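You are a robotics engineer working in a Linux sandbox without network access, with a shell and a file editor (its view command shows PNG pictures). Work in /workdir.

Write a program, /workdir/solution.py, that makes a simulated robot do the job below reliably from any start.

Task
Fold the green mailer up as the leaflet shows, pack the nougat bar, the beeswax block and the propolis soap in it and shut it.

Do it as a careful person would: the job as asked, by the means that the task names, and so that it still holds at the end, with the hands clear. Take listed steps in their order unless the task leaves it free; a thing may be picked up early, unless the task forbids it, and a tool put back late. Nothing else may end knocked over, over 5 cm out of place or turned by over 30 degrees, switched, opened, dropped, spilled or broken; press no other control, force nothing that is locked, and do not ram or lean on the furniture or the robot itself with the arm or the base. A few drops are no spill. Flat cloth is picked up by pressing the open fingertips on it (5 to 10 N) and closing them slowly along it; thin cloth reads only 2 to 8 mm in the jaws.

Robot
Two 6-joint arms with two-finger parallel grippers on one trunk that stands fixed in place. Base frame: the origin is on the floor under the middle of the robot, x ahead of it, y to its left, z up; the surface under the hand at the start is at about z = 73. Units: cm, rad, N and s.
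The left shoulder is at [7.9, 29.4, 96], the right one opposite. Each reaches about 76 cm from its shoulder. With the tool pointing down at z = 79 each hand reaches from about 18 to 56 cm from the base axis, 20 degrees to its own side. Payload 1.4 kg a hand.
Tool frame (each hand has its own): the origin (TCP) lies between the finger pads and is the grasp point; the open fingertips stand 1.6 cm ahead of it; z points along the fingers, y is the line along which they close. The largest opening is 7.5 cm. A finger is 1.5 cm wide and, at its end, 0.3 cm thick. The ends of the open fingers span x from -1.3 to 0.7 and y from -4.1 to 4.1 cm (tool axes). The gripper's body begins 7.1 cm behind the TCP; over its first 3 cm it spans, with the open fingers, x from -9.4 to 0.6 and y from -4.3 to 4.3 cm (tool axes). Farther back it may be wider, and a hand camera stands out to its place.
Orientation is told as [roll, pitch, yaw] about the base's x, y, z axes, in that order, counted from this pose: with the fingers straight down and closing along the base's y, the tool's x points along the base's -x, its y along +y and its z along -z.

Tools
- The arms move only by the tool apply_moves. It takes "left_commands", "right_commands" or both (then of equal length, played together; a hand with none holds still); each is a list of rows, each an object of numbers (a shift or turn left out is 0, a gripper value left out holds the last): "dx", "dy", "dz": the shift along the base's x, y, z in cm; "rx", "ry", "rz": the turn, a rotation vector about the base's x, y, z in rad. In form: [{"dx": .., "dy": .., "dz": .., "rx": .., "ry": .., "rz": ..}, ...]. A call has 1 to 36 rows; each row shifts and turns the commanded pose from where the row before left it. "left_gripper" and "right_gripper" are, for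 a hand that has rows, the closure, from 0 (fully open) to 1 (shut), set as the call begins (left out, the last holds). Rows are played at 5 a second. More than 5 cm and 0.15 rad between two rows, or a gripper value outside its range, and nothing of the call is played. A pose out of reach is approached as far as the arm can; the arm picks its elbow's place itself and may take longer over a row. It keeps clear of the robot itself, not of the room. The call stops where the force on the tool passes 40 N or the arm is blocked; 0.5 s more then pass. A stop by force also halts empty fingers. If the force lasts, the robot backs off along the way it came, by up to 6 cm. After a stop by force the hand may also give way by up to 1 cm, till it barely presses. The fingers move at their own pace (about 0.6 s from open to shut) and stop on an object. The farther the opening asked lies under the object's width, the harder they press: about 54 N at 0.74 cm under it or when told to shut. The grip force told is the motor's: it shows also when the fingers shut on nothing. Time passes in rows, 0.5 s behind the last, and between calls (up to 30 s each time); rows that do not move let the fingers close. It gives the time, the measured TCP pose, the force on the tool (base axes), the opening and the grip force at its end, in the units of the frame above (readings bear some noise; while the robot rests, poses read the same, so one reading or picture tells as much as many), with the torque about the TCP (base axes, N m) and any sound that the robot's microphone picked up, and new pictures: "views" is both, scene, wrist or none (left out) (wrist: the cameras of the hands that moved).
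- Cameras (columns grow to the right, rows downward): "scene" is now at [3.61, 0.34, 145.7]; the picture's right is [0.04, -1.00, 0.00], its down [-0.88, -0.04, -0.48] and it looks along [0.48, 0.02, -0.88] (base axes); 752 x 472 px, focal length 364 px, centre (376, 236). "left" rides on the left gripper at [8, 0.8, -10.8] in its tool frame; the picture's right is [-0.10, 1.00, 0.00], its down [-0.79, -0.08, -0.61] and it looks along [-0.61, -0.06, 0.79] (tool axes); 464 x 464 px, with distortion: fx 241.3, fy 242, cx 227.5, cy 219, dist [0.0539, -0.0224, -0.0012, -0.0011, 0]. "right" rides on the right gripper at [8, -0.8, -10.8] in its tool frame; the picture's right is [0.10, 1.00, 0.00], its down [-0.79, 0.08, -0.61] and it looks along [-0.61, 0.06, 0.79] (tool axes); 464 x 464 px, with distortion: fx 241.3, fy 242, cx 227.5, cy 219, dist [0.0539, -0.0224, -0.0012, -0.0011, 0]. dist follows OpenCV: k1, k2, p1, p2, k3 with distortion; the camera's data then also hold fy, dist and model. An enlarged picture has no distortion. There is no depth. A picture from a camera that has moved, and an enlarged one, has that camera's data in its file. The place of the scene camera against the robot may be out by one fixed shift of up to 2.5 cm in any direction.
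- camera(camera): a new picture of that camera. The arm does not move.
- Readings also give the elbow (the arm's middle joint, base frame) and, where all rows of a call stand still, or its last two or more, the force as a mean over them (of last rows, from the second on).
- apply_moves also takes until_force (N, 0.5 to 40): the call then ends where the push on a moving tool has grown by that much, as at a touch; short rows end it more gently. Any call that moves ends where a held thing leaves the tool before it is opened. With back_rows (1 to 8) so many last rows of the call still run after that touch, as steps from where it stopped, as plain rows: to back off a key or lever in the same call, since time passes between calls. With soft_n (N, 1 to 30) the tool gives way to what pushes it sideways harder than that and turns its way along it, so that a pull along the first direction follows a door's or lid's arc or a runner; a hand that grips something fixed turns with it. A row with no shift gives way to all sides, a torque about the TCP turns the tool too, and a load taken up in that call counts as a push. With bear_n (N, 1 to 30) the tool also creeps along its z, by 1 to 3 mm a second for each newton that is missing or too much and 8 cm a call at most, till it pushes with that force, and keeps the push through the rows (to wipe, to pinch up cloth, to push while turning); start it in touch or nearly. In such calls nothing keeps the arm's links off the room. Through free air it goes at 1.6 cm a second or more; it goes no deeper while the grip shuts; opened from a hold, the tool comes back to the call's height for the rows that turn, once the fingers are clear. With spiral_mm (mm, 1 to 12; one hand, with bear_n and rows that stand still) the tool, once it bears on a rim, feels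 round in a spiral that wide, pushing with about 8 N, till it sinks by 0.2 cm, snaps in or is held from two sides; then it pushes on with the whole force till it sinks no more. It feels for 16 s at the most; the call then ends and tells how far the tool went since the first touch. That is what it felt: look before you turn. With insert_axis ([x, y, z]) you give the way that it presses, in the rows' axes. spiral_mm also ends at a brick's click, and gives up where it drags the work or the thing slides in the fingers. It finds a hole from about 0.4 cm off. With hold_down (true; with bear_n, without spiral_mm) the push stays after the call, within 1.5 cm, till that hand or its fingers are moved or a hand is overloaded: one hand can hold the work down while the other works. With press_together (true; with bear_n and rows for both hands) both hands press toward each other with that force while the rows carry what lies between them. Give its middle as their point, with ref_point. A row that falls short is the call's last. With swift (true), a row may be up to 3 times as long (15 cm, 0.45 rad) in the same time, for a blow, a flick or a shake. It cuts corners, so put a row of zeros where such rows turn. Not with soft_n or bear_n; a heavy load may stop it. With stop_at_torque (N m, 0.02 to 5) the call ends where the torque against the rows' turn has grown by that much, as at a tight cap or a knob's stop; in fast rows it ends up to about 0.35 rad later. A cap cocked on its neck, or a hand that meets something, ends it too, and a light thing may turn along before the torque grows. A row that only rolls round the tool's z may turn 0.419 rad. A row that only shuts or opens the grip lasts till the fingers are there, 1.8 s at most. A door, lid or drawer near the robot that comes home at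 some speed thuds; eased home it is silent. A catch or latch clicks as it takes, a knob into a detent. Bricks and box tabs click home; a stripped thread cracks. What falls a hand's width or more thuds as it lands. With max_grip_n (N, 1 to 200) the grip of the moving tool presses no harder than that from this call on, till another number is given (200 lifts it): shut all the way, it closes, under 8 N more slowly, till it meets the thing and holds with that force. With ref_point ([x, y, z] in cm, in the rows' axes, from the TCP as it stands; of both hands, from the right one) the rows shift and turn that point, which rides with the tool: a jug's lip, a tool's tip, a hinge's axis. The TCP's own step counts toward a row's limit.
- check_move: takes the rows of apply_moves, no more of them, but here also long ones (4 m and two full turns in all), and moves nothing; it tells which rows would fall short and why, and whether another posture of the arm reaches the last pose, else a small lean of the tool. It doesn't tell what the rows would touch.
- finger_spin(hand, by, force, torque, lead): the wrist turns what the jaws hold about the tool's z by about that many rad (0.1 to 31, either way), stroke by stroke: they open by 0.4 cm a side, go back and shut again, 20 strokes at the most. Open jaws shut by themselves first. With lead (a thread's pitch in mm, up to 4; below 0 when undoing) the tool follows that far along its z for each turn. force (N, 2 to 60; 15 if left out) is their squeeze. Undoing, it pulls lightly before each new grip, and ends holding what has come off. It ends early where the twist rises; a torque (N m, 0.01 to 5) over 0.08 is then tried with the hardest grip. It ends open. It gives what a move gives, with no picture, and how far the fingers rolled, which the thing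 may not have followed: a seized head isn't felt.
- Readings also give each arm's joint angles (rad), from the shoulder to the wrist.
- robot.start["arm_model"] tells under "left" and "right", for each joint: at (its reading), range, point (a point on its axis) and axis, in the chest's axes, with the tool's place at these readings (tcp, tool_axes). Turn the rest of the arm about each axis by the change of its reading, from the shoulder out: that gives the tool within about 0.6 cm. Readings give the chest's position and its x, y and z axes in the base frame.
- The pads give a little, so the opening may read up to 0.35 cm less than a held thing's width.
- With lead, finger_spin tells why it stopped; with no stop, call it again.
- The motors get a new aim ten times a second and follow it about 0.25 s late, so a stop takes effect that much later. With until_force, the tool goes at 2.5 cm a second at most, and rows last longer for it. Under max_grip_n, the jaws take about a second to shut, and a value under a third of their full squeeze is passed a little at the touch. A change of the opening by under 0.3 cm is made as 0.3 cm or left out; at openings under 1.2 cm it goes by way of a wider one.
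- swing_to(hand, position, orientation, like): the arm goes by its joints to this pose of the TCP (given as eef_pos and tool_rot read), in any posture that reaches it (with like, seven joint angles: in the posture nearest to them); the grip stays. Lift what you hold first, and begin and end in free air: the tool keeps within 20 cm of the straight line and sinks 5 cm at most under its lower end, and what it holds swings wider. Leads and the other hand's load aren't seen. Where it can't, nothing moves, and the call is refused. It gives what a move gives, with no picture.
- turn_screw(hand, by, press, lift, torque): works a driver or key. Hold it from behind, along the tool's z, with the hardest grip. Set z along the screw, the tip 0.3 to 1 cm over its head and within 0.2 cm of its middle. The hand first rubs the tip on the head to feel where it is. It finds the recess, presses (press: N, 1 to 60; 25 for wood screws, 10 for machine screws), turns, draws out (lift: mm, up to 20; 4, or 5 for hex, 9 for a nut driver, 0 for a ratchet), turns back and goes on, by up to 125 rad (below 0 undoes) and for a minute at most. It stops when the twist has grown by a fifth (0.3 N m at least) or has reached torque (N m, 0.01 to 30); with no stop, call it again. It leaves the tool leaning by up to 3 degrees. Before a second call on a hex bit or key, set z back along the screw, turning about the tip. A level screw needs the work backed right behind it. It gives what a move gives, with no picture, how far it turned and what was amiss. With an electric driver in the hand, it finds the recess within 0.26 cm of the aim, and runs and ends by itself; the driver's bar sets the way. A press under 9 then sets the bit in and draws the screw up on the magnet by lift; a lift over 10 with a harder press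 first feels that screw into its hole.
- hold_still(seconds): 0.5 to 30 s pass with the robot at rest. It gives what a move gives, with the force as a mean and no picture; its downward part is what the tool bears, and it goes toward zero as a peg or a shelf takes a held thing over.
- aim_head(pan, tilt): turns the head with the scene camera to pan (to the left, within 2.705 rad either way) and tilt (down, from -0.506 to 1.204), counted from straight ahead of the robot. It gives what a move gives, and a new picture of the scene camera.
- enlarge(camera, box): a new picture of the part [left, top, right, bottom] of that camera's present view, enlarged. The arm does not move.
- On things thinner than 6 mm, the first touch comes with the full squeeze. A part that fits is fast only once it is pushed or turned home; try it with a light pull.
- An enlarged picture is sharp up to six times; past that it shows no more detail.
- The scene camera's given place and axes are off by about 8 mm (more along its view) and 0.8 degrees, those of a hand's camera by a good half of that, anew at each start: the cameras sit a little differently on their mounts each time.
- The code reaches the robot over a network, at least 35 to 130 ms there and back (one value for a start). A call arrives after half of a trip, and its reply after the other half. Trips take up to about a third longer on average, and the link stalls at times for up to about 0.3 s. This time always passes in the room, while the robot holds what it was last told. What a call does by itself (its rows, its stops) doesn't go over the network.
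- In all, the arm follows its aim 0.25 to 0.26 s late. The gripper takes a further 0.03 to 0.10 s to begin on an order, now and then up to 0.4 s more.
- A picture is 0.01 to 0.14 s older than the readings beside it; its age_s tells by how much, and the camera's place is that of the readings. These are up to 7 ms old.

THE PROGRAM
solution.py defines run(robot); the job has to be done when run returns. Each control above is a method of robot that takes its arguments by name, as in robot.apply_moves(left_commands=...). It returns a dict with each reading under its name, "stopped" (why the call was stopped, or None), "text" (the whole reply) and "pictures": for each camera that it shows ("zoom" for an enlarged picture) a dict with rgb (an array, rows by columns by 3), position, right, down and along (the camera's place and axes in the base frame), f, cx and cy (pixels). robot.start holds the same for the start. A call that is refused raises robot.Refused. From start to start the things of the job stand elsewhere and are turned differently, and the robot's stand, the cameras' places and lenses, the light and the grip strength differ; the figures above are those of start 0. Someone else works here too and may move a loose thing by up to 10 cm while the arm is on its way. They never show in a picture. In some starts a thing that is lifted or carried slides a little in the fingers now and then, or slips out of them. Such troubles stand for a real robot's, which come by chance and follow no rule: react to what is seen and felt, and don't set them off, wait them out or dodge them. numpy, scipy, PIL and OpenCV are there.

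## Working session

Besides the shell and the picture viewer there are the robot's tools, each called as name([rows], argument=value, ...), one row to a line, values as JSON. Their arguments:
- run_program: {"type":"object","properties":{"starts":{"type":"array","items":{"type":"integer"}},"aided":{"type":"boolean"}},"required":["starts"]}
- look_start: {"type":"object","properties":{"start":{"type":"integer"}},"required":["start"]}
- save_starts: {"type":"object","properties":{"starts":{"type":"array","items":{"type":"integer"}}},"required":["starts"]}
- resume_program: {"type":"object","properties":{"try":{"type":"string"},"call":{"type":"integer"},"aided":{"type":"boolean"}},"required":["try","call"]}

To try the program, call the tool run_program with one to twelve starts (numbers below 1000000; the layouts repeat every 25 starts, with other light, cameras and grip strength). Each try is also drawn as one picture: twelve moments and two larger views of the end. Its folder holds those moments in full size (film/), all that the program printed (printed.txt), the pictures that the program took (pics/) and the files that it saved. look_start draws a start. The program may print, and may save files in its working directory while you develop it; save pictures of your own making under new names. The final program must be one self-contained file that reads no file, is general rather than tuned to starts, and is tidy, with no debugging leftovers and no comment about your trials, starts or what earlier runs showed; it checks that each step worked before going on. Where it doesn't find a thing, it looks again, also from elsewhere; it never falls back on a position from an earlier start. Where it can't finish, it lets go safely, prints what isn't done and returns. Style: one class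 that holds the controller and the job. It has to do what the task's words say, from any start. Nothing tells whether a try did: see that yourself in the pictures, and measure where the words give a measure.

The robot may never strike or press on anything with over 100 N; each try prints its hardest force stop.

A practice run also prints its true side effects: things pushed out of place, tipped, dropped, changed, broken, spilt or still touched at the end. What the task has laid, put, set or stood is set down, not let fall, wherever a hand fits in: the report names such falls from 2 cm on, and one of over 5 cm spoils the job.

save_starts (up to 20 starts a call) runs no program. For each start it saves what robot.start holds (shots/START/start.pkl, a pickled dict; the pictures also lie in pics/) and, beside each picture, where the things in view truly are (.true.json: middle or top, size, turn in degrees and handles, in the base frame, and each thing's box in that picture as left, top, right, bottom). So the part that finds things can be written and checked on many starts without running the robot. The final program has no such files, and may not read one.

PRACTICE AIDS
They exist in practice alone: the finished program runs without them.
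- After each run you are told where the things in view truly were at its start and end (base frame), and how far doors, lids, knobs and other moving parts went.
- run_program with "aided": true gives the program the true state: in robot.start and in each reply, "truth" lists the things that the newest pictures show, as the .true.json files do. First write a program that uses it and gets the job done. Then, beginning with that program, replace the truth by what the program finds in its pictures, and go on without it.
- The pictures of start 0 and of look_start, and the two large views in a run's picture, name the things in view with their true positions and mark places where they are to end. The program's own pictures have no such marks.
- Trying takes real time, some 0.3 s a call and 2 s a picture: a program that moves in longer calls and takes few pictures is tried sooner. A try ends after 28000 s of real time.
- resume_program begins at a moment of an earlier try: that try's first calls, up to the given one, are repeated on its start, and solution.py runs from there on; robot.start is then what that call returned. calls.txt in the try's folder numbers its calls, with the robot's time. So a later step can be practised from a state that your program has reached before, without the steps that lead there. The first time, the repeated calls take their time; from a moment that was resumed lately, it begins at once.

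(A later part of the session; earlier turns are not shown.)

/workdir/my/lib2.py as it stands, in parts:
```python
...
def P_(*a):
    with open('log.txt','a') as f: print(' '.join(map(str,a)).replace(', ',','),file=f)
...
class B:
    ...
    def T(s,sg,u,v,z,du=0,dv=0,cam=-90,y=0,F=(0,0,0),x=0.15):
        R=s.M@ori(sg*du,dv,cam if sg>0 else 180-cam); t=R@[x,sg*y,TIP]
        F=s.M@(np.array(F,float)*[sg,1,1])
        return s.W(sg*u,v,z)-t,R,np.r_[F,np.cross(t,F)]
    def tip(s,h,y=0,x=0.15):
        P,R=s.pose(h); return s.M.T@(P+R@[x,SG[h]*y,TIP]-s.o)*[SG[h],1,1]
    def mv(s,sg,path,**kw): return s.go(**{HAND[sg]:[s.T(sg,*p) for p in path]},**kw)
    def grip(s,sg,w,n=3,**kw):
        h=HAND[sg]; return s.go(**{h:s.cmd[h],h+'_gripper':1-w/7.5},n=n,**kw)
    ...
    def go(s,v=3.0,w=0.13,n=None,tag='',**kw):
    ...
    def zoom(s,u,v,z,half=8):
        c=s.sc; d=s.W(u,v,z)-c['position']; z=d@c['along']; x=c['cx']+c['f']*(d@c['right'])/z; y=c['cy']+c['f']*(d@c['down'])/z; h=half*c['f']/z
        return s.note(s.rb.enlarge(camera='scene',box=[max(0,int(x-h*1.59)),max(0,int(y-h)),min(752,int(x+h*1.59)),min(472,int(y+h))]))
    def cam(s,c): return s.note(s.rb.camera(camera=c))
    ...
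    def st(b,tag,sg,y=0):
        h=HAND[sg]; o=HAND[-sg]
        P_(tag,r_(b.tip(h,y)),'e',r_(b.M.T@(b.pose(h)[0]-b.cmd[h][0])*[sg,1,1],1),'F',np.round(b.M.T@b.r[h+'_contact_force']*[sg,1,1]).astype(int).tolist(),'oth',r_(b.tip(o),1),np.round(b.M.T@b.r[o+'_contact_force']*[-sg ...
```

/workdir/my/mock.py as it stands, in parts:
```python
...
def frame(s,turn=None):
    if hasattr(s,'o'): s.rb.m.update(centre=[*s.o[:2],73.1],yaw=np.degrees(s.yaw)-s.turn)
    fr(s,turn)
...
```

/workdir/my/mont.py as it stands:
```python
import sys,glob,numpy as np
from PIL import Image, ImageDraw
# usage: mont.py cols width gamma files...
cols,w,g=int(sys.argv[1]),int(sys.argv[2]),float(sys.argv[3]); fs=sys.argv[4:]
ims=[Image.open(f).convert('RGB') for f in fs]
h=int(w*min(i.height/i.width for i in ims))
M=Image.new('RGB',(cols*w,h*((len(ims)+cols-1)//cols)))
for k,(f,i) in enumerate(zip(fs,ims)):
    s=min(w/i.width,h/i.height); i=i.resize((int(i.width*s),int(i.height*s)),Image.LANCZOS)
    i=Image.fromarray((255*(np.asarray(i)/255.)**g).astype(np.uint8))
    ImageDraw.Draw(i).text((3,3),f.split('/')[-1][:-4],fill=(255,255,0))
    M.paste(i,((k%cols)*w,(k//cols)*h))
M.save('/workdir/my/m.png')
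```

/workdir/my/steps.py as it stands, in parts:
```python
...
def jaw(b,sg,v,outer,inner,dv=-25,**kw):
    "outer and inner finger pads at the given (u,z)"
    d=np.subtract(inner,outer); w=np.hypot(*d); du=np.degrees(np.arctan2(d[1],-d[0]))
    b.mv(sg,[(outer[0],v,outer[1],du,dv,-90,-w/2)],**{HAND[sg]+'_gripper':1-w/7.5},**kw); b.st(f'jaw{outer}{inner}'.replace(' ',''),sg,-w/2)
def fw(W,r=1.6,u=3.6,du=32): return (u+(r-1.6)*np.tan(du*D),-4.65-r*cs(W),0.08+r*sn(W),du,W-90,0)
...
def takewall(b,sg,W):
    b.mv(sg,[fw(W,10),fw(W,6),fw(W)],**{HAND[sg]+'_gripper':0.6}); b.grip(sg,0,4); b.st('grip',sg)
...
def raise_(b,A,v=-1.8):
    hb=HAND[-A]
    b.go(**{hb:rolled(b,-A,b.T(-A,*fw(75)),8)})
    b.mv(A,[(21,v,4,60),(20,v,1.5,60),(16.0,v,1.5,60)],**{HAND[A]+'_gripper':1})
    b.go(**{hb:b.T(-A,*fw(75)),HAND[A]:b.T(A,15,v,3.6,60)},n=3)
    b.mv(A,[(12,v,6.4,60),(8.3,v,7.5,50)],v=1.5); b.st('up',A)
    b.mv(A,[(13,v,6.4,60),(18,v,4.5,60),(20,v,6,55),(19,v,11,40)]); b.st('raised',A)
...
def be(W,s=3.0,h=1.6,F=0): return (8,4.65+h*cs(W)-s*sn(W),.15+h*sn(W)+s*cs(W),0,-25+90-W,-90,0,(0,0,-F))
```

```bash
cd /workdir; cat my/am.py | cut -c1-300; cat my/lib2.py; cat my/steps.py; cat my/e.py; cat my/last.sh; cat my/b.sh
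```

```text
AM={'left': {'at': [0.28397, 0.23562, 0.0, 1.5591, 1.34652, 1.57324, 0.28205], 'point': [[6.0, 30.0, -4.09], [7.92, 29.44, 0.0], [7.92, 29.44, 0.0], [13.83, 27.71, 25.67], [38.04, 20.64, 26.08], [41.84, 19.54, 18.69], [38.05, 20.65, 15.15]], 'axis': [[0.0, 0.0, -1.0], [0.2802, 0.9599, 0.0], [0.0, 0.
DQ={'right':[-.31,.07,-1.18,1.51,-.04,-2.72,-.17,0,-.3],'left':[-.08,-.34,.1,-4.98,-2.6,2.2,-1.79,1.17,.07]}
import numpy as np
from scipy.spatial.transform import Rotation as Rot
D=np.pi/180; H=('left','right'); SG={'left':-1,'right':1}; HAND={-1:'left',1:'right'}; J6=[0,1,3,4,5,6]; TIP=1.8; KJ=np.array([25000,35000,35000,1600,1280,1280.])
def sn(a): return np.sin(a*D)
def cs(a): return np.cos(a*D)
def rpy(r,p,y): return Rot.from_euler('xyz',[r,p,y]).as_matrix()@np.diag([-1.,1,-1])
def rv(R): return Rot.from_matrix(R).as_rotvec()
def ex(v): return Rot.from_rotvec(v).as_matrix()
def Rz(a): return ex([0,0,a])
def r_(a,n=2): return np.round(a,n).tolist()
def P_(*a):
    with open('log.txt','a') as f: print(' '.join(map(str,a)).replace(', ',','),file=f)
def ori(du,dv,cam):
    z=-np.array([np.tan(du*D),np.tan(dv*D),1]); z/=np.linalg.norm(z)
    x=np.array([cs(cam),sn(cam),0]); x-=z*(x@z); x/=np.linalg.norm(x)
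    return np.array([x,np.cross(z,x),z]).T
def arc(a0,a1,step=12): return np.linspace(a0,a1,max(2,int(abs(a1-a0)/step)+1))
def fk(h,q):
    m=AM[h]; R=np.eye(3); t=np.zeros(3); pts=[];ax=[]
    for k,j in enumerate(J6):
        p=R@m['point'][j]+t; a=R@m['axis'][j]; a/=np.linalg.norm(a); pts.append(p); ax.append(a)
        Q=ex(a*(q[k]-m['at'][j])); R=Q@R; t=Q@(t-p)+p
    P=R@m['tcp']+t; ax=np.array(ax)
    return P+[0,0,96],R@Rot.from_matrix(np.array(m['tool_axes']).T).as_matrix(),np.c_[np.cross(ax,P-pts),ax].T
def ik(h,P,R,q):
    q=np.array(q,float); W=np.array([1,1,1,15,15,15.])
    for _ in range(25):
        p,r,Jm=fk(h,q); e=np.r_[P-p,rv(R@r.T)]*W; A=Jm*W[:,None]
        if np.abs(e).max()<.01: break
        q+=np.clip(np.linalg.solve(A.T@A+np.eye(6),A.T@e),-.3,.3)
    return q
AB={'front wall':'F','back wall':'B','lid':'L','tuck flap':'T','front ear':'fe','back ear':'be','outer wall':'o','wall top':'t','inner wall':'i','lid wing':'w'}
class B:
    def __init__(s,robot,frame=None):
        s.rb=robot; s.r=robot.start; s.tr={}; s.fresh=set(); s.note(s.r); s.dq={h:np.radians(DQ[h][:6]) for h in H}; s.sh={h:np.array(DQ[h][6:]) for h in H}; s.turn=0; s.cmd={}; s.raw={}; s.held={}; s.nshort=0
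        for h in H: s.sync(h)
        s.cam('scene')
        if frame: s.yaw=frame[2]*D; s.M=Rz(s.yaw); s.o=np.r_[frame[:2],73.0]
        else: s.frame()
    def sync(s,h): s.raw[h]=np.array(s.r[h+'_eef_pos'],float), rpy(*s.r[h+'_tool_rot']); s.cmd[h]=s.pose(h)
    def note(s,r):
        if r.get('truth'): s.fresh={t['name'].replace('green mailer ','') for t in r['truth']}
        for t in r.get('truth') or []: s.tr[t['name'].replace('green mailer ','')]=t
        if 'left_eef_pos' in r: s.r=r
        if 'scene' in r.get('pictures',{}): s.sc=r['pictures']['scene']
        return r
    def q(s,h): return np.array(s.r[h+'_joint angles'])[J6]
    def pose(s,h):
        P,R,_=fk(h,s.q(h)+s.dq[h]); return P+s.sh[h]+s.r[h+'_eef_pos']-fk(h,s.q(h))[0],R
    def frame(s,turn=None):
        if turn is not None: s.turn=turn
        m=s.tr['green mailer']; s.yaw=(m['yaw']+s.turn)*D; s.M=Rz(s.yaw); s.o=np.r_[m['centre'][:2],73.0]
    def W(s,u,v,z): return s.o+s.M@np.array([u,v,z],float)
    def T(s,sg,u,v,z,du=0,dv=0,cam=-90,y=0,F=(0,0,0),x=0.15):
        R=s.M@ori(sg*du,dv,cam if sg>0 else 180-cam); t=R@[x,sg*y,TIP]
        F=s.M@(np.array(F,float)*[sg,1,1])
        return s.W(sg*u,v,z)-t,R,np.r_[F,np.cross(t,F)]
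    def tip(s,h,y=0,x=0.15):
        P,R=s.pose(h); return s.M.T@(P+R@[x,SG[h]*y,TIP]-s.o)*[SG[h],1,1]
    def mv(s,sg,path,**kw): return s.go(**{HAND[sg]:[s.T(sg,*p) for p in path]},**kw)
    def grip(s,sg,w,n=3,**kw):
        h=HAND[sg]; return s.go(**{h:s.cmd[h],h+'_gripper':1-w/7.5},n=n,**kw)
    def up(s,sg,z,**kw):
        h=HAND[sg]; P,R=s.cmd[h][:2]; return s.go(**{h:(P+[0,0,z],R)},**kw)
    def go(s,v=3.0,w=0.13,n=None,tag='',**kw):
        paths={h:kw.pop(h) for h in H if h in kw}
        paths={h:(p if isinstance(p,list) else [p]) for h,p in paths.items()}
        K=max(len(p) for p in paths.values())
        rows={h:[] for h in paths}; cur=dict(s.raw); q={h:s.q(h) for h in paths}
        for k in range(K):
            d={}
            for h,p in paths.items():
                P,R,*F=p[min(k,len(p)-1)]; q[h]=ik(h,P-s.sh[h],R,q[h]); P,R,_=fk(h,q[h]-s.dq[h]+(F[0]@fk(h,q[h])[2]/KJ if F else 0))
                d[h]=(P-cur[h][0],rv(R@cur[h][1].T)); cur[h]=(P,R)
            m=n or max(1,int(np.ceil(max(max(np.linalg.norm(a)/v,np.linalg.norm(b)/w) for a,b in d.values())-.02)))
            for h,(a,b) in d.items():
                rows[h]+=[dict(zip(('dx','dy','dz','rx','ry','rz'),map(float,np.r_[a,b]/m)))]*m
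        N=len(next(iter(rows.values()))); views=kw.pop('views',None)
        for i in range(0,N,36):
            a=dict(kw)
            if views and i+36>=N: a['views']=views
            r=s.note(s.rb.apply_moves(**{h+'_commands':rows[h][i:i+36] for h in rows},**a))
            bad=r['stopped'] or 'short by' in r['text']
            if bad: break
        for h in paths:
            if bad: s.sync(h)
            else: s.raw[h]=cur[h]; s.cmd[h]=paths[h][-1]
        if tag or bad or 'sound' in r['text'] or 'click' in r['text']: s.log(tag,paths,r)
        if 'short by' in r['text']:
            s.nshort+=1
            if s.nshort>2: raise RuntimeError('reach')
        return r
    def log(s,tag,hs,r):
        o=f"[{r.get('t')}] {tag} "
        for h in hs:
            P,R=s.pose(h)
            o+=f"{h[0]}:{r_(s.tip(h))} e{r_(s.M.T@(P-s.cmd[h][0]),1)} F{np.round(s.M.T@s.r[h+'_contact_force']).astype(int).tolist()} w{s.r[h+'_width']:.1f} "
        if r['stopped']: o+=' STOP '+str(r['stopped'])
        for k in r:
            if k not in ('t','text','stopped','truth','pictures','arm_model') and not k.startswith(('left_','right_','chest','head')) and 'allow a turn' not in k and 'mean' not in k and 'stops so' not in k: o+=f' <{k[:12]}={r[k]}>'[:110]
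        P_(o, s.ang())
    def A(s,n): return s.tr[n]['now'] if n in s.fresh and not getattr(s.rb,'mock',0) else np.nan
    def ang(s):
        def ab(n):
            w=n.split(' ',1); return w[0][0].upper()+AB[w[1]] if w[0] in H else AB[n]
        m=s.tr.get('green mailer')
        return ((f"| M{r_(s.M.T@(m['centre']-s.o),1)} {m['yaw']+s.turn-s.yaw/D:.0f} t{m['tilt']} " if m else ''))+' '.join(f"{ab(n)}={t['now']:.0f}"+('' if n in s.fresh else '?') for n,t in sorted(s.tr.items()) if 'now' in t and abs(t['now'])>0.9)
    def zoom(s,u,v,z,half=8):
        c=s.sc; d=s.W(u,v,z)-c['position']; z=d@c['along']; x=c['cx']+c['f']*(d@c['right'])/z; y=c['cy']+c['f']*(d@c['down'])/z; h=half*c['f']/z
        return s.note(s.rb.enlarge(camera='scene',box=[max(0,int(x-h*1.59)),max(0,int(y-h)),min(752,int(x+h*1.59)),min(472,int(y+h))]))
    def cam(s,c): return s.note(s.rb.camera(camera=c))
    def wz(b,sg,y=0,half=45):
        p=np.array([0,sg*y,1.6])-[8,-0.8*sg,-10.8]; x=227.5+241*(p@[0.1*sg,1,0])/(p@[-.61,.06*sg,.79]); yy=219+242*(p@[-.79,.08*sg,-.61])/(p@[-.61,.06*sg,.79])
        return b.note(b.rb.enlarge(camera=HAND[sg],box=[int(x-half),int(yy-half),int(x+half),int(yy+half)]))
    def hold(b,sg,u,v,du=15,dv=0,F=(0,0,-20),z=3,tag='hold',cam=-90):
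        h=HAND[sg]; o=(du,dv,cam,0); b.mv(sg,[(u,v,z,*o),(u,v,1,*o)],**{h+'_gripper':1}); b.mv(sg,[(u,v,0.1,*o,(0,0,-3))],v=0.7)
        b.held[h]=(u,v,0.1,*o); b.mv(sg,[(u,v,0.1,*o,F)],v=1,tag=tag)
    def unhold(b,sg,z=3):
        p=b.held[HAND[sg]]; b.mv(sg,[p,(*p[:2],z,*p[3:])],v=1.2)
    def st(b,tag,sg,y=0):
        h=HAND[sg]; o=HAND[-sg]
        P_(tag,r_(b.tip(h,y)),'e',r_(b.M.T@(b.pose(h)[0]-b.cmd[h][0])*[sg,1,1],1),'F',np.round(b.M.T@b.r[h+'_contact_force']*[sg,1,1]).astype(int).tolist(),'oth',r_(b.tip(o),1),np.round(b.M.T@b.r[o+'_contact_force']*[-sg,1,1]).astype(int).tolist(),b.ang())
def drag(b,pts,goal,lean=20,dv=-15,N=5):
    def at(z,f=0): return dict(left=b.T(-1,*pts[0],z,lean,dv,-90,0,(0,0,-f)),right=b.T(1,*pts[1],z,lean,dv,-90,0,(0,0,-f)))
    b.go(**at(5),left_gripper=1,right_gripper=1); b.go(**at(1)); b.go(**at(.1,N),v=.6,tag='press')
    a=np.r_[b.o[:2],b.yaw]; g=np.r_[goal[:2],goal[2]*D]; L=[];R=[]
    for t in np.linspace(0,1,9)[1:]:
        x=a+(g-a)*t; b.o[:2]=x[:2]; b.yaw=x[2]; b.M=Rz(x[2]); k=at(.1,N); L.append(k['left']); R.append(k['right'])
    b.go(left=L,right=R,v=1.2,tag='drag'); b.go(**at(0.7),v=0.1); b.go(**at(4),tag='rel')
def catch(b,sg,u,v,o,over=2.3,pz=-0.1,sl=2):
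    h=HAND[sg]
    def p(d,z,s=0): return (u+d,v+s,z,*o)
    b.mv(sg,[p(0.5,3.0,sl),p(0.5,1.0,sl)],**{h+'_gripper':1-2*abs(o[3])/7.5}); b.mv(sg,[p(0.5,pz,sl)],v=1)
    b.mv(sg,[p(-0.9,pz,-sl*.3),p(-0.9,pz,sl*.2),p(-over,pz)],v=0.6); b.st('edge',sg,o[3])
def wallp(a,r,v,du,k=0,u0=4.65):
    f=k*(0.47*a+5)*D/r; g=min(a,140)
    return (u0+r*cs(a)+.15*sn(a),v,0.08+r*sn(a)-.15*cs(a),du,0,-90,0,(-f*sn(g),0,f*cs(g)))
def carry(b,sg,p,goal,lift=0.3):
    h=HAND[sg]; q=lambda dz:(p[0],p[1],p[2]+dz,*p[3:]); hi=(p[0]+5*np.tan(p[3]*D),p[1]+5*np.tan(p[4]*D),p[2]+5,*p[3:])
    b.mv(sg,[(hi[0],hi[1],10,*p[3:]),hi,p],**{h+'_gripper':0.6}); b.grip(sg,0,4,max_grip_n=30); b.st('grip',sg)
    a=np.r_[b.o[:2],b.yaw]; g=np.r_[goal[:2],goal[2]*D]; L=[]
    for t in np.linspace(0,1,9)[1:]:
        x=a+(g-a)*t; b.o[:2]=x[:2]; b.yaw=x[2]; b.M=Rz(x[2]); L.append(b.T(sg,*q(lift)))
    b.go(**{h:L+[b.T(sg,*p)]}); b.grip(sg,2.5,max_grip_n=200); b.mv(sg,[hi,(hi[0],hi[1],10,*p[3:])]); b.st('turned',sg)
def earp(e,f,s,h=1.8,W=72,du=50,cam=0,gap=0.35):
    "e=-1 front, +1 back"
    n=s*sn(f)-gap*cs(f)
    return (8+s*cs(f)+gap*sn(f),e*(4.65+h*cs(W)-n*sn(W)),0.08+h*sn(W)+n*cs(W),du,0,cam)
def jaw(b,sg,v,outer,inner,dv=-25,**kw):
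    "outer and inner finger pads at the given (u,z)"
    d=np.subtract(inner,outer); w=np.hypot(*d); du=np.degrees(np.arctan2(d[1],-d[0]))
    b.mv(sg,[(outer[0],v,outer[1],du,dv,-90,-w/2)],**{HAND[sg]+'_gripper':1-w/7.5},**kw); b.st(f'jaw{outer}{inner}'.replace(' ',''),sg,-w/2)
def fw(W,r=1.6,u=3.6,du=32): return (u+(r-1.6)*np.tan(du*D),-4.65-r*cs(W),0.08+r*sn(W),du,W-90,0)
def rolled(b,sg,pose,rho):
    P,R,F=pose; c=b.W(sg*8.32,0,0); Q=ex(b.M@[0,sg*rho*D,0]); return c+Q@(P-c),Q@R,F
def takewall(b,sg,W):
    b.mv(sg,[fw(W,10),fw(W,6),fw(W)],**{HAND[sg]+'_gripper':0.6}); b.grip(sg,0,4); b.st('grip',sg)
def ears(b,A):
    for e,W in ((-1,74),(1,66)):
        b.mv(A,[(16,e*7,8,50,0,0),(14,e*7,2,50,0,0),earp(e,-15,3.1,W=W)],**{HAND[A]+'_gripper':1})
        b.mv(A,[earp(e,f,3.1,W=W) for f in (30,60,90,115,135,150)],v=1.3); b.st('ear',A)
        b.mv(A,[earp(e,f,s,W=W) for f,s in ((120,3.1),(85,3.3),(55,4))]+[(14,e*2,5,50,0,0)],v=1.5); b.st('rel',A)
def raise_(b,A,v=-1.8):
    hb=HAND[-A]
    b.go(**{hb:rolled(b,-A,b.T(-A,*fw(75)),8)})
    b.mv(A,[(21,v,4,60),(20,v,1.5,60),(16.0,v,1.5,60)],**{HAND[A]+'_gripper':1})
    b.go(**{hb:b.T(-A,*fw(75)),HAND[A]:b.T(A,15,v,3.6,60)},n=3)
    b.mv(A,[(12,v,6.4,60),(8.3,v,7.5,50)],v=1.5); b.st('up',A)
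    b.mv(A,[(13,v,6.4,60),(18,v,4.5,60),(20,v,6,55),(19,v,11,40)]); b.st('raised',A)
def roll(b,A,v=-1.0,dv=-15,N=20):
    b.mv(A,[(20,v,10,45),(20,v,5,60),(15.5,v,4,60),(12,v,6.4,60),(8.5,v,7.5,50)],**{HAND[A]+'_gripper':1}); b.st('up',A)
    jaw(b,A,v,(11.5,3.6),(7.5,8),dv=0,n=3)
    for o,i,d in (((8.7,2.4),(5,6.8),0),((8.6,2.2),(4.7,4.9),dv/2),((8.6,1.9),(5.1,2.9),dv),((8.6,1.1),(4.9,1.3),dv),((8.55,0.8),(5.6,0.8),dv)): jaw(b,A,v,o,i,dv=d,n=4)
    b.mv(A,[(7.97,v,1.0,0,dv,-90,0)],n=5,max_grip_n=N,**{HAND[A]+'_gripper':1}); b.st('pinch',A)
def be(W,s=3.0,h=1.6,F=0): return (8,4.65+h*cs(W)-s*sn(W),.15+h*sn(W)+s*cs(W),0,-25+90-W,-90,0,(0,0,-F))
def run(robot):
    b=B(robot); b.frame(0); A=1
    o=(0,-22,-90,0)
    def g(t): b.st(t,A); P_('   ',b.r['right_width'],b.r['right_grasp_force'],[k for k in b.r if not k.startswith(('left','right'))][7:-2])
    b.mv(A,[(8,-2.5,8,0,-22,-90),(7.9,0,1.8,*o)],right_gripper=1-2.2/7.5)
    b.grip(A,0,5,max_grip_n=5); g('touch')
    for N,z in ((12,1.7),(20,1.6),(60,1.6),(12,1.2),(6,.8),(3,.5)):
        r=b.mv(A,[(7.9,0,z,*o)],n=4,max_grip_n=N); g(N)
    b.grip(A,2.2,max_grip_n=200); b.mv(A,[(8,-2.5,8,0,-22,-90),(14,-1,11,25,-10,-90)]); b.st('free',A); b.zoom(5,0,2,7)
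d=$(ls -d /workdir/runs/* | tail -1); echo $d; cut -c1-230 $d/log.txt | head -70; tail -1 $d/calls.txt | cut -c1-100
python /workdir/my/mont.py ${1:-2} ${2:-600} 0.7 $(ls $d/pics/*zoom.png | tail -${3:-6})
cd /workdir; cat my/am.py my/lib2.py my/steps.py my/e.py > solution.py; python -m py_compile solution.py
```

```bash
cd /workdir
cat runs/056*/log.txt | cut -c1-250; cat runs/052*/solution.py | sed -n '/^def run/,$p'; cat runs/050*/solution.py | sed -n '/^def run/,$p'; tail -3 runs/056*/calls.txt | cut -c1-200
```

```text
touch [7.84,-0.03,1.88] e [-0.1,-0.0,0.1] F [1,-2,0] oth [8.1,-0.7,0.5] [1,-1,1] | M[-0.1,0.0,0.2] 0 t0 B=91? F=87 Lbe=91 Lfe=91 Lo=1 Rfe=90 Ri=111 Rw=-2 Ro=90 Rt=69
    0.87 19.7 []
12 [7.83,-0.04,1.84] e [-0.1,-0.0,0.1] F [0,0,5] oth [8.1,-0.7,0.5] [2,-1,0] | M[-0.1,0.1,0.2] 0 t0 B=91? F=87 Lbe=91 Lfe=91 Lo=1 Rfe=90 Ri=111 Rw=-2 Ro=90 Rt=69
    0.87 19.9 []
20 [7.8,-0.06,1.83] e [-0.1,-0.1,0.2] F [0,0,5] oth [8.1,-0.7,0.5] [1,-1,0] | M[-0.1,0.1,0.2] 0 t0 B=91? F=87 Lbe=91 Lfe=91 Lo=1 Rfe=90 Ri=111 Rw=-2 Ro=90 Rt=69
    0.87 20.5 []
60 [7.8,-0.06,1.83] e [-0.1,-0.1,0.2] F [0,0,6] oth [8.1,-0.7,0.5] [1,-1,0] | M[-0.1,0.1,0.2] 0 t0 B=91? F=87 Lbe=91 Lfe=91 Lo=1 Rfe=90 Ri=111 Rw=-2 Ro=90 Rt=69
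    0.87 20.1 []
12 [7.78,-0.09,1.72] e [-0.1,-0.1,0.5] F [1,-2,14] oth [8.1,-0.7,0.5] [1,-1,0] | M[-0.1,0.1,0.2] 1 t0 B=91? F=87 Lbe=91 Lfe=91 Lo=1 Rfe=90 Ri=111 Rw=-2 Ro=90 Rt=69
    0.87 20.0 []
6 [7.85,-0.08,1.59] e [-0.1,-0.1,0.8] F [3,-7,21] oth [8.1,-0.7,0.5] [0,0,0] | M[-0.1,0.1,0.2] 1 t0 B=91? F=87 Lbe=91 Lfe=91 Lo=1 Rfe=90 Ri=106 Rw=-2 Ro=90 Rt=74
    0.9 21.6 []
[241.9]  r:[7.9,-0.01,1.46] e[-0.0,-0.0,1.0] F[4,-7,25] w0.9  <heard=click> | M[-0.1,0.1,0.2] 1 t0 B=91? F=87 Lbe=91 Lfe=91 Lo=1 Rfe=90 Ri=100 Rw=-2 Ro=90 Rt=80
3 [7.9,-0.01,1.46] e [-0.0,-0.0,1.0] F [4,-7,25] oth [8.1,-0.7,0.5] [0,0,2] | M[-0.1,0.1,0.2] 1 t0 B=91? F=87 Lbe=91 Lfe=91 Lo=1 Rfe=90 Ri=100 Rw=-2 Ro=90 Rt=80
    0.9 21.6 ['stops so far']
free [13.81,-0.92,11.04] e [-0.2,0.1,0.0] F [1,-1,0] oth [8.0,-0.7,0.5] [1,0,0] | M[-0.1,0.1,0.2] 1 t0 B=91 F=87 Lbe=91 Lfe=91 Lo=1 Rfe=89? Ri=99? Rw=-2 Ro=90 Rt=80
def run(robot):
    b=B(robot); b.frame(0); A=1
    b.mv(-A,[(8,-.6,.7,0,0,-90)],n=6,left_gripper=1); b.grip(-A,0,2,max_grip_n=4); b.st('light',-A); P_(b.r['left_width'],b.r['left_grasp_force'])
    b.grip(A,3); b.mv(A,[fw(90,9),(11,0,10,10,0,-45),(9,2,7.5,5,0,-90)],right_gripper=1-4.5/7.5); b.mv(A,[be(62)]); b.grip(A,0,5,max_grip_n=200); b.st('ear',A)
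    for W,F,t in ((76,8,.2),(90,12,.7),(96,14,1)):
        b.go(right=b.T(A,*be(W,F=F)),left=b.T(-A,8,-.6+.7*t,.7,0,-23*t),n=4); b.st(W,A); b.cam('scene'); P_(b.ang())
    b.grip(-A,0,3,max_grip_n=200); b.st('tight',-A); P_(b.r['left_width'],b.r['left_grasp_force'])
    b.mv(A,[be(90)]); b.grip(A,3); b.mv(A,[(8.3,-1.5,8,0,-25,-90),(14,-1,11,25,-10,-90)]); b.st('free',A); b.zoom(0,0,2,10)
    roll(b,A,dv=-22,v=0); b.zoom(5,0,2,10); b.grip(A,0,3,max_grip_n=200); b.st('hard',A); b.grip(A,3); b.st('open',A); b.zoom(5,0,2,10)
def run(robot):
    b=B(robot); b.frame(0); A=1
    b.mv(-A,[(12,-5,11,32,-15,0)]); takewall(b,-A,72); b.frame()
    raise_(b,A); b.grip(-A,3); b.mv(-A,[fw(75,9),(14,-2,10,15,0,-60)]); b.frame()
    b.mv(A,[(12,-6,12,32,-15,-20)]); takewall(b,A,72); b.mv(A,[fw(91)]); b.frame(); b.st('90',A)
    b.mv(-A,[(8.5,-.7,7,0,0,-90),(8.3,-.7,.9,0,0,-90)],left_gripper=1-4.5/7.5); b.wz(-A,half=120); b.mv(-A,[(8,-.7,.8,0,0,-90)],n=7,left_gripper=1,max_grip_n=8); b.st('light',-A); P_(b.r['left_width'],b.r['left_grasp_force'])
    b.grip(A,3); b.mv(A,[fw(90,9)]); b.st('free',A); b.zoom(-3,0,2,10)
    b.mv(A,[(11,0,10,10,0,-45),(9,2,7.5,5,0,-90)],right_gripper=1-4.5/7.5); b.mv(A,[be(62)]); b.grip(A,0,5); b.st('ear',A)
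    for W,F in ((76,5),(90,8),(95,10)): b.mv(A,[be(W,F=F)],v=.5); b.st(W,A)
    b.grip(-A,0,4,max_grip_n=200); b.st('tight',-A); P_(b.r['left_width'],b.r['left_grasp_force'])
    b.mv(A,[be(90)]); b.grip(A,3); b.mv(A,[(8.3,-1.5,8,0,-25,-90),(14,-1,11,25,-10,-90)]); b.st('free',A); b.zoom(0,0,2,10)
    roll(b,A); b.zoom(5,0,2,10); b.grip(A,3); b.st('open',A); b.zoom(5,0,2,10)
186 243.3 s apply_moves
187 245.2 s apply_moves
188 245.3 s enlarge
```

View /workdir/my/leaf.png

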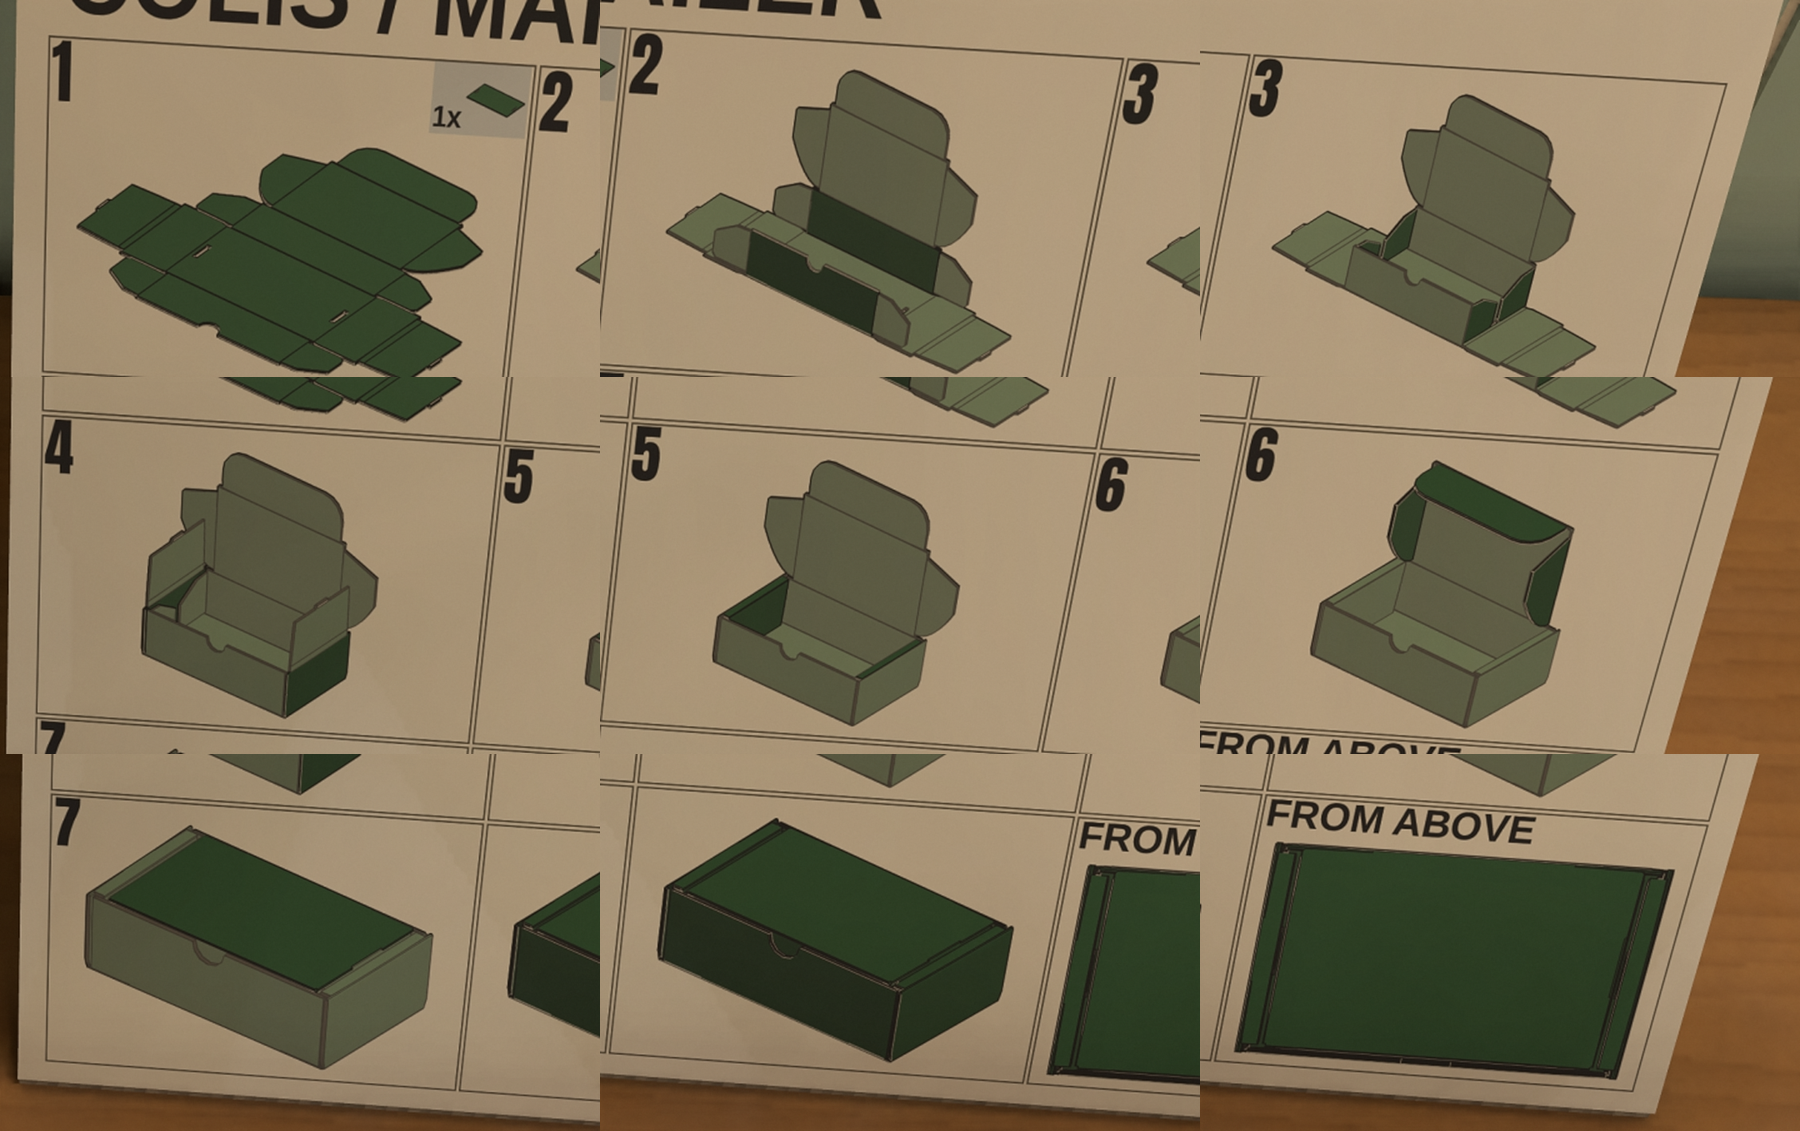

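```bash
cd /workdir; cat > my/e.py <<'E'
def run(robot):
    b=B(robot); b.frame(0); A=1
    b.grip(-A,3); b.st('open',-A); b.mv(-A,[(8.3,-1.5,8,0,-23,-90),(14,-1,11,25,-10,-90)]); b.cam('scene'); b.st('free',-A); b.zoom(0,0,2,10)
    b.frame(); o=(0,-22,-90,0)
    b.mv(A,[(8,-2.5,8,0,-22,-90),(7.9,0,1.8,*o)],right_gripper=1-2.2/7.5)
    b.grip(A,0,5,max_grip_n=5); b.st('touch',A)
    for z in (1.2,.6,.2):
        r=b.mv(A,[(7.9,0,z,*o)],n=4); b.st(z,A)
    b.mv(A,[(7.9,0,1.2,*o)],n=4); b.grip(A,2.2,max_grip_n=200); b.mv(A,[(8,-2.5,8,0,-22,-90),(14,-1,11,25,-10,-90)]); b.cam('scene'); b.st('free',A); b.zoom(0,0,2,10)
E
bash my/b.sh
```

```text
(no output)
```

resume_program(try="056", call=188, aided=true)

```text
refused: try: one of 045_start15, 046_start15, 047_start15, 048_start15, 049_start15, 050_start15, 051_start15, 052_start15, 053_start15, 054_start15, 055_start15, 056_start15
```

```bash
cd /workdir; bash my/last.sh 2 700 2
```

```text
/workdir/runs/056_start15
touch [7.84,-0.03,1.88] e [-0.1,-0.0,0.1] F [1,-2,0] oth [8.1,-0.7,0.5] [1,-1,1] | M[-0.1,0.0,0.2] 0 t0 B=91? F=87 Lbe=91 Lfe=91 Lo=1 Rfe=90 Ri=111 Rw=-2 Ro=90 Rt=69
    0.87 19.7 []
12 [7.83,-0.04,1.84] e [-0.1,-0.0,0.1] F [0,0,5] oth [8.1,-0.7,0.5] [2,-1,0] | M[-0.1,0.1,0.2] 0 t0 B=91? F=87 Lbe=91 Lfe=91 Lo=1 Rfe=90 Ri=111 Rw=-2 Ro=90 Rt=69
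    0.87 19.9 []
20 [7.8,-0.06,1.83] e [-0.1,-0.1,0.2] F [0,0,5] oth [8.1,-0.7,0.5] [1,-1,0] | M[-0.1,0.1,0.2] 0 t0 B=91? F=87 Lbe=91 Lfe=91 Lo=1 Rfe=90 Ri=111 Rw=-2 Ro=90 Rt=69
    0.87 20.5 []
60 [7.8,-0.06,1.83] e [-0.1,-0.1,0.2] F [0,0,6] oth [8.1,-0.7,0.5] [1,-1,0] | M[-0.1,0.1,0.2] 0 t0 B=91? F=87 Lbe=91 Lfe=91 Lo=1 Rfe=90 Ri=111 Rw=-2 Ro=90 Rt=69
    0.87 20.1 []
12 [7.78,-0.09,1.72] e [-0.1,-0.1,0.5] F [1,-2,14] oth [8.1,-0.7,0.5] [1,-1,0] | M[-0.1,0.1,0.2] 1 t0 B=91? F=87 Lbe=91 Lfe=91 Lo=1 Rfe=90 Ri=111 Rw=-2 Ro=90 Rt=69
    0.87 20.0 []
6 [7.85,-0.08,1.59] e [-0.1,-0.1,0.8] F [3,-7,21] oth [8.1,-0.7,0.5] [0,0,0] | M[-0.1,0.1,0.2] 1 t0 B=91? F=87 Lbe=91 Lfe=91 Lo=1 Rfe=90 Ri=106 Rw=-2 Ro=90 Rt=74
    0.9 21.6 []
[241.9]  r:[7.9,-0.01,1.46] e[-0.0,-0.0,1.0] F[4,-7,25] w0.9  <heard=click> | M[-0.1,0.1,0.2] 1 t0 B=91? F=87 Lbe=91 Lfe=91 Lo=1 Rfe=90 Ri=100 Rw=-2 Ro=90 Rt=80
3 [7.9,-0.01,1.46] e [-0.0,-0.0,1.0] F [4,-7,25] oth [8.1,-0.7,0.5] [0,0,2] | M[-0.1,0.1,0.2] 1 t0 B=91? F=87 Lbe=91 Lfe=91 Lo=1 Rfe=90 Ri=100 Rw=-2 Ro=90 Rt=80
    0.9 21.6 ['stops so far']
free [13.81,-0.92,11.04] e [-0.2,0.1,0.0] F [1,-1,0] oth [8.0,-0.7,0.5] [1,0,0] | M[-0.1,0.1,0.2] 1 t0 B=91 F=87 Lbe=91 Lfe=91 Lo=1 Rfe=89? Ri=99? Rw=-2 Ro=90 Rt=80
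188 245.3 s enlarge
```

View /workdir/my/m.png

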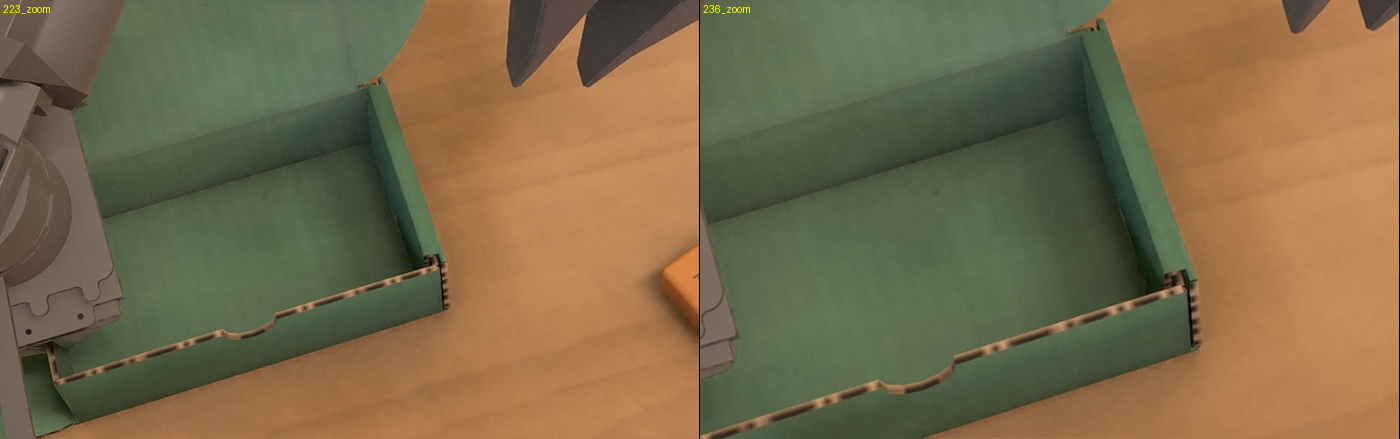

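resume_program(try="056_start15", call=188, aided=true)

```text
start 15: the program ran to its end; ended at 262 s after 15 calls; force stops 0; side effects: none; picture: runs/057_start15/film.png
truly, at the start (base frame, cm): green mailer middle [45.6, -4.2, 73.1], turned -12.0 degrees; nougat bar middle [41.9, 25.3, 73.8], turned 0.0 degrees; green mailer inside top [45.6, -3.8, 73.3], turned -12.0 degrees; beeswax block middle [56.5, 21.8, 73.8], turned 171.0 degrees; propolis soap middle [33.4, -20.3, 73.9], turned -162.0 degrees; green mailer left front ear middle [34.4, -8.9, 73.1], turned to -0.0 degrees (shut 90.0, open 0.0); green mailer front wall middle [44.1, -11.0, 73.1], turned to 0.0 degrees (shut 90.0, open 0.0); green mailer left outer wall middle [35.0, -2.0, 73.1], turned to -0.0 degrees (shut 90.0, open 0.0); green mailer left wall top middle [32.3, -1.5, 73.1], turned to -0.0 degrees (shut 90.0, open 0.0); green mailer left inner wall middle [29.7, -0.9, 73.1], turned to 0.0 degrees (shut 90.0, open 0.0); green mailer right front ear middle [53.9, -12.9, 73.1], turned to -0.0 degrees (shut 90.0, open 0.0); green mailer left lid wing middle [39.7, 11.4, 73.1], turned to 0.0 degrees (shut 90.0, open 0.0); green mailer left back ear middle [37.2, 4.6, 73.1], turned to 0.0 degrees (shut 90.0, open 0.0); green mailer back wall middle [47.0, 2.8, 73.1], turned to -0.0 degrees (shut 90.0, open 0.0); green mailer right outer wall middle [56.1, -6.3, 73.1], turned to -0.0 degrees (shut 90.0, open 0.0); green mailer right wall top middle [58.8, -6.9, 73.1], turned to -0.0 degrees (shut 90.0, open 0.0)
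truly, at the end (base frame, cm): green mailer middle [40.3, 0.2, 73.1], turned -85.0 degrees; nougat bar middle [41.9, 25.3, 73.8], turned 0.0 degrees; green mailer inside top [40.7, 0.2, 73.3], turned -85.0 degrees; beeswax block middle [56.5, 21.8, 73.8], turned 171.0 degrees; propolis soap middle [33.0, -20.4, 73.9], turned -159.0 degrees; green mailer left lid wing middle [45.6, 9.6, 82.3], turned to 0.1 degrees (shut 90.0, open 0.0); green mailer right lid wing middle [47.1, -8.1, 82.2], turned to -1.5 degrees (shut 90.0, open 0.0); green mailer right wall top middle [41.0, -7.8, 78.0], turned to 80.7 degrees (shut 90.0, open 0.0); green mailer right outer wall middle [41.0, -8.1, 75.6], turned to 89.5 degrees (shut 90.0, open 0.0); green mailer left front ear middle [36.7, 8.4, 75.5], turned to 75.1 degrees (shut 90.0, open 0.0); green mailer left back ear middle [42.4, 9.2, 75.4], turned to 64.6 degrees (shut 90.0, open 0.0); green mailer right inner wall middle [41.0, -7.4, 75.7], turned to 98.3 degrees (shut 90.0, open 0.0); green mailer right front ear middle [38.3, -8.0, 75.5], turned to 89.3 degrees (shut 90.0, open 0.0); green mailer left wall top middle [39.1, 13.6, 73.2], turned to 0.5 degrees (shut 90.0, open 0.0); green mailer left inner wall middle [38.9, 16.3, 73.3], turned to 0.0 degrees (shut 90.0, open 0.0); green mailer left outer wall middle [39.4, 10.9, 73.2], turned to 0.7 degrees (shut 90.0, open 0.0)
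truly, parts that move: green mailer left front ear turns from 90 (shut) to 0 (open) degrees: -0 at the start, -0 to 90.9 on the way, 75.1 at the end; green mailer front wall turns from 90 (shut) to 0 (open) degrees: 0 at the start, 0 to 88.2 on the way, 88.2 at the end; green mailer left outer wall turns from 90 (shut) to 0 (open) degrees: -0 at the start, -0 to 1 on the way, 0.7 at the end; green mailer left wall top turns from 90 (shut) to 0 (open) degrees: -0 at the start, -0 to 0.5 on the way, 0.5 at the end; green mailer left inner wall turns from 90 (shut) to 0 (open) degrees: 0 at the start, 0 to 0 on the way, 0 at the end; green mailer right front ear turns from 90 (shut) to 0 (open) degrees: -0 at the start, -0 to 89.8 on the way, 89.3 at the end; green mailer left lid wing turns from 90 (shut) to 0 (open) degrees: 0 at the start, 0 to 0.1 on the way, 0.1 at the end; green mailer left back ear turns from 90 (shut) to 0 (open) degrees: 0 at the start, 0 to 91.1 on the way, 64.6 at the end
```

```bash
cd /workdir; bash my/last.sh 2 700 2
```

```text
/workdir/runs/057_start15
open [7.87,-0.54,0.48] e [-0.1,0.1,-0.0] F [1,-1,0] oth [13.9,-1.2,11.1] [0,-3,0] | M[0.1,-0.0,0.1] 0 t0 B=91 F=88 Lbe=65 Lfe=75 Rw=-2 Ro=90 Rt=80
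free [13.89,-0.82,10.99] e [-0.1,0.2,-0.0] F [0,-3,0] oth [13.9,-1.2,11.1] [0,-3,1] | M[0.1,-0.0,0.1] 0 t0 B=91? F=88? Lbe=65 Lfe=75 Rfe=89 Ri=99 Rw=-2 Ro=90 Rt=80
touch [7.84,-0.25,1.84] e [-0.1,-0.2,0.0] F [-1,1,0] oth [14.0,-0.8,11.0] [1,-1,1] | M[-0.2,-0.2,0.2] 1 t0 B=91 F=88 Lbe=65 Lfe=75 L=-20 Rfe=89 Ri=100 Rw=-2 Ro=90 Rt=80
1.2 [7.83,-0.27,1.67] e [-0.1,-0.3,0.5] F [1,-2,12] oth [14.0,-0.8,11.0] [1,-2,0] | M[-0.2,-0.2,0.1] 1 t0 B=91 F=88 Lbe=65 Lfe=75 L=-20 Rfe=90 Ri=100 Rw=-2 Ro=90 Rt=80
0.6 [7.78,-0.05,1.01] e [-0.1,-0.0,0.4] F [1,-2,11] oth [14.0,-0.8,11.0] [0,-1,0] | M[-0.3,-0.1,0.1] 1 t0 B=91 F=88 Lbe=65 Lfe=75 L=-20 Rfe=90 Ri=99 Rw=-2 Ro=90 Rt=81
0.2 [7.76,0.02,0.68] e [-0.1,0.0,0.5] F [1,-3,11] oth [14.0,-0.8,11.0] [0,0,0] | M[-0.3,-0.1,0.1] 1 t0 B=91 F=88 Lbe=65 Lfe=75 L=-20 Rfe=90 Ri=99 Rw=-2 Ro=90 Rt=81
free [13.9,-1.17,10.97] e [-0.1,-0.2,-0.0] F [0,-4,0] oth [14.0,-0.8,11.0] [0,-1,0] | M[-0.2,-0.3,0.1] 1 t0 B=91? F=88? Lbe=65 Lfe=75 L=-19? Rfe=89 Ri=98 Rw=-2 Ro=90 Rt=81
203 262.2 s enlarge
```

```bash
cd /workdir
cat >> my/steps.py <<'E'
def G(sg,w): return {HAND[sg]+'_gripper':1-w/7.5}
def twoear(b,A):
    "hand -A holds the front wall; A pinches both ears on its side; -A rights the back wall"
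    b.mv(-A,[fw(91)]); b.st('90',-A)
    b.mv(A,[(12,-1,11,10,0,-90),(8.5,-.7,7,0,0,-90),(8.3,-.7,.9,0,0,-90)],**G(A,4.5)); b.st('round',A)
    b.mv(A,[(8,-.6,.7,0,0,-90)],n=6,**G(A,0)); b.grip(A,0,2,max_grip_n=4); b.st('light',A); P_(b.r[HAND[A]+'_width'],b.r[HAND[A]+'_grasp_force'])
    b.grip(-A,3); b.mv(-A,[fw(90,9),(11,0,10,10,0,-45),(9,2,7.5,5,0,-90)],**G(-A,4.5)); b.mv(-A,[be(62)]); b.grip(-A,0,5,max_grip_n=200); b.st('ear',-A)
    for W,F,t in ((76,8,.2),(90,12,.7),(94,14,1)):
        b.go(**{HAND[-A]:b.T(-A,*be(W,F=F)),HAND[A]:b.T(A,8,-.6+.7*t,.7,0,-23*t)},n=4); b.st(W,-A)
    b.grip(A,0,3,max_grip_n=200)
    b.mv(-A,[be(90)]); b.grip(-A,3); b.mv(-A,[(8.3,-1.5,8,0,-25,-90),(14,-1,11,25,-10,-90)]); b.st('free',-A)
def roll2(b,A,v=0,dv=-22):
    b.mv(A,[(21,v,10,45),(20.5,v,3,60),(15.5,v,2.8,60),(12,v,6.4,60),(8.5,v,7.5,50)],**G(A,0)); b.st('up',A)
    jaw(b,A,v,(11.5,3.6),(7.5,8),dv=0,n=3)
    for o,i,d in (((8.7,2.4),(5,6.8),0),((8.6,2.2),(4.7,4.9),dv/2),((8.6,1.9),(5.1,2.9),dv),((8.6,1.3),(4.9,1.5),dv),((8.55,1.2),(5.6,1.2),dv)): jaw(b,A,v,o,i,dv=d,n=4)
    o=(0,dv,-90,0)
    b.mv(A,[(7.95,v,1.6,*o)],n=5,max_grip_n=5,**G(A,0)); b.st('pinch',A); P_(b.r[HAND[A]+'_width'],b.r[HAND[A]+'_grasp_force'])
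    for z in (1.0,.5,.2):
        r=b.mv(A,[(7.9,v,z,*o)],n=3); b.st(z,A)
        if r.get('heard'): break
    b.mv(A,[(7.9,v,b.tip(HAND[A])[2],*o)],n=2)
E
cat > my/e.py <<'E'
def run(robot):
    b=B(robot); b.frame(0)
    b.mv(1,[(12,-5,11,32,-15,0)]); takewall(b,1,72); b.frame()
    raise_(b,-1); b.grip(1,3); b.mv(1,[fw(75,9),(16,-2,10,25,0,-60)]); b.cam('scene'); b.frame()
    b.mv(-1,[(12,-6,12,32,-15,-20)]); takewall(b,-1,72); b.frame()
    raise_(b,1); b.cam('scene'); b.frame()
    twoear(b,1); b.zoom(0,0,2,12); b.frame()
    roll2(b,-1); b.zoom(0,0,2,12)
    b.grip(1,3); b.mv(1,[(8.3,-1.5,8,0,-23,-90),(14,-1,11,25,-10,-90)]); b.zoom(0,0,2,12); b.frame(); b.st('free',1)
    roll2(b,1)
    p=[(8,-2.5,8,0,-22,-90),(14,-1,11,25,-10,-90)]
    b.grip(1,2.2,max_grip_n=200); b.grip(-1,2.2,max_grip_n=200); b.go(left=[b.T(-1,*q) for q in p],right=[b.T(1,*q) for q in p]); b.cam('scene'); b.st('free',1); b.zoom(0,0,2,12)
E
bash my/b.sh; sed -n 126,130p runs/057*/calls.txt
```

```text
126 159.7 s apply_moves
127 161.0 s apply_moves
128 164.0 s apply_moves
129 164.1 s camera
130 165.4 s apply_moves
```

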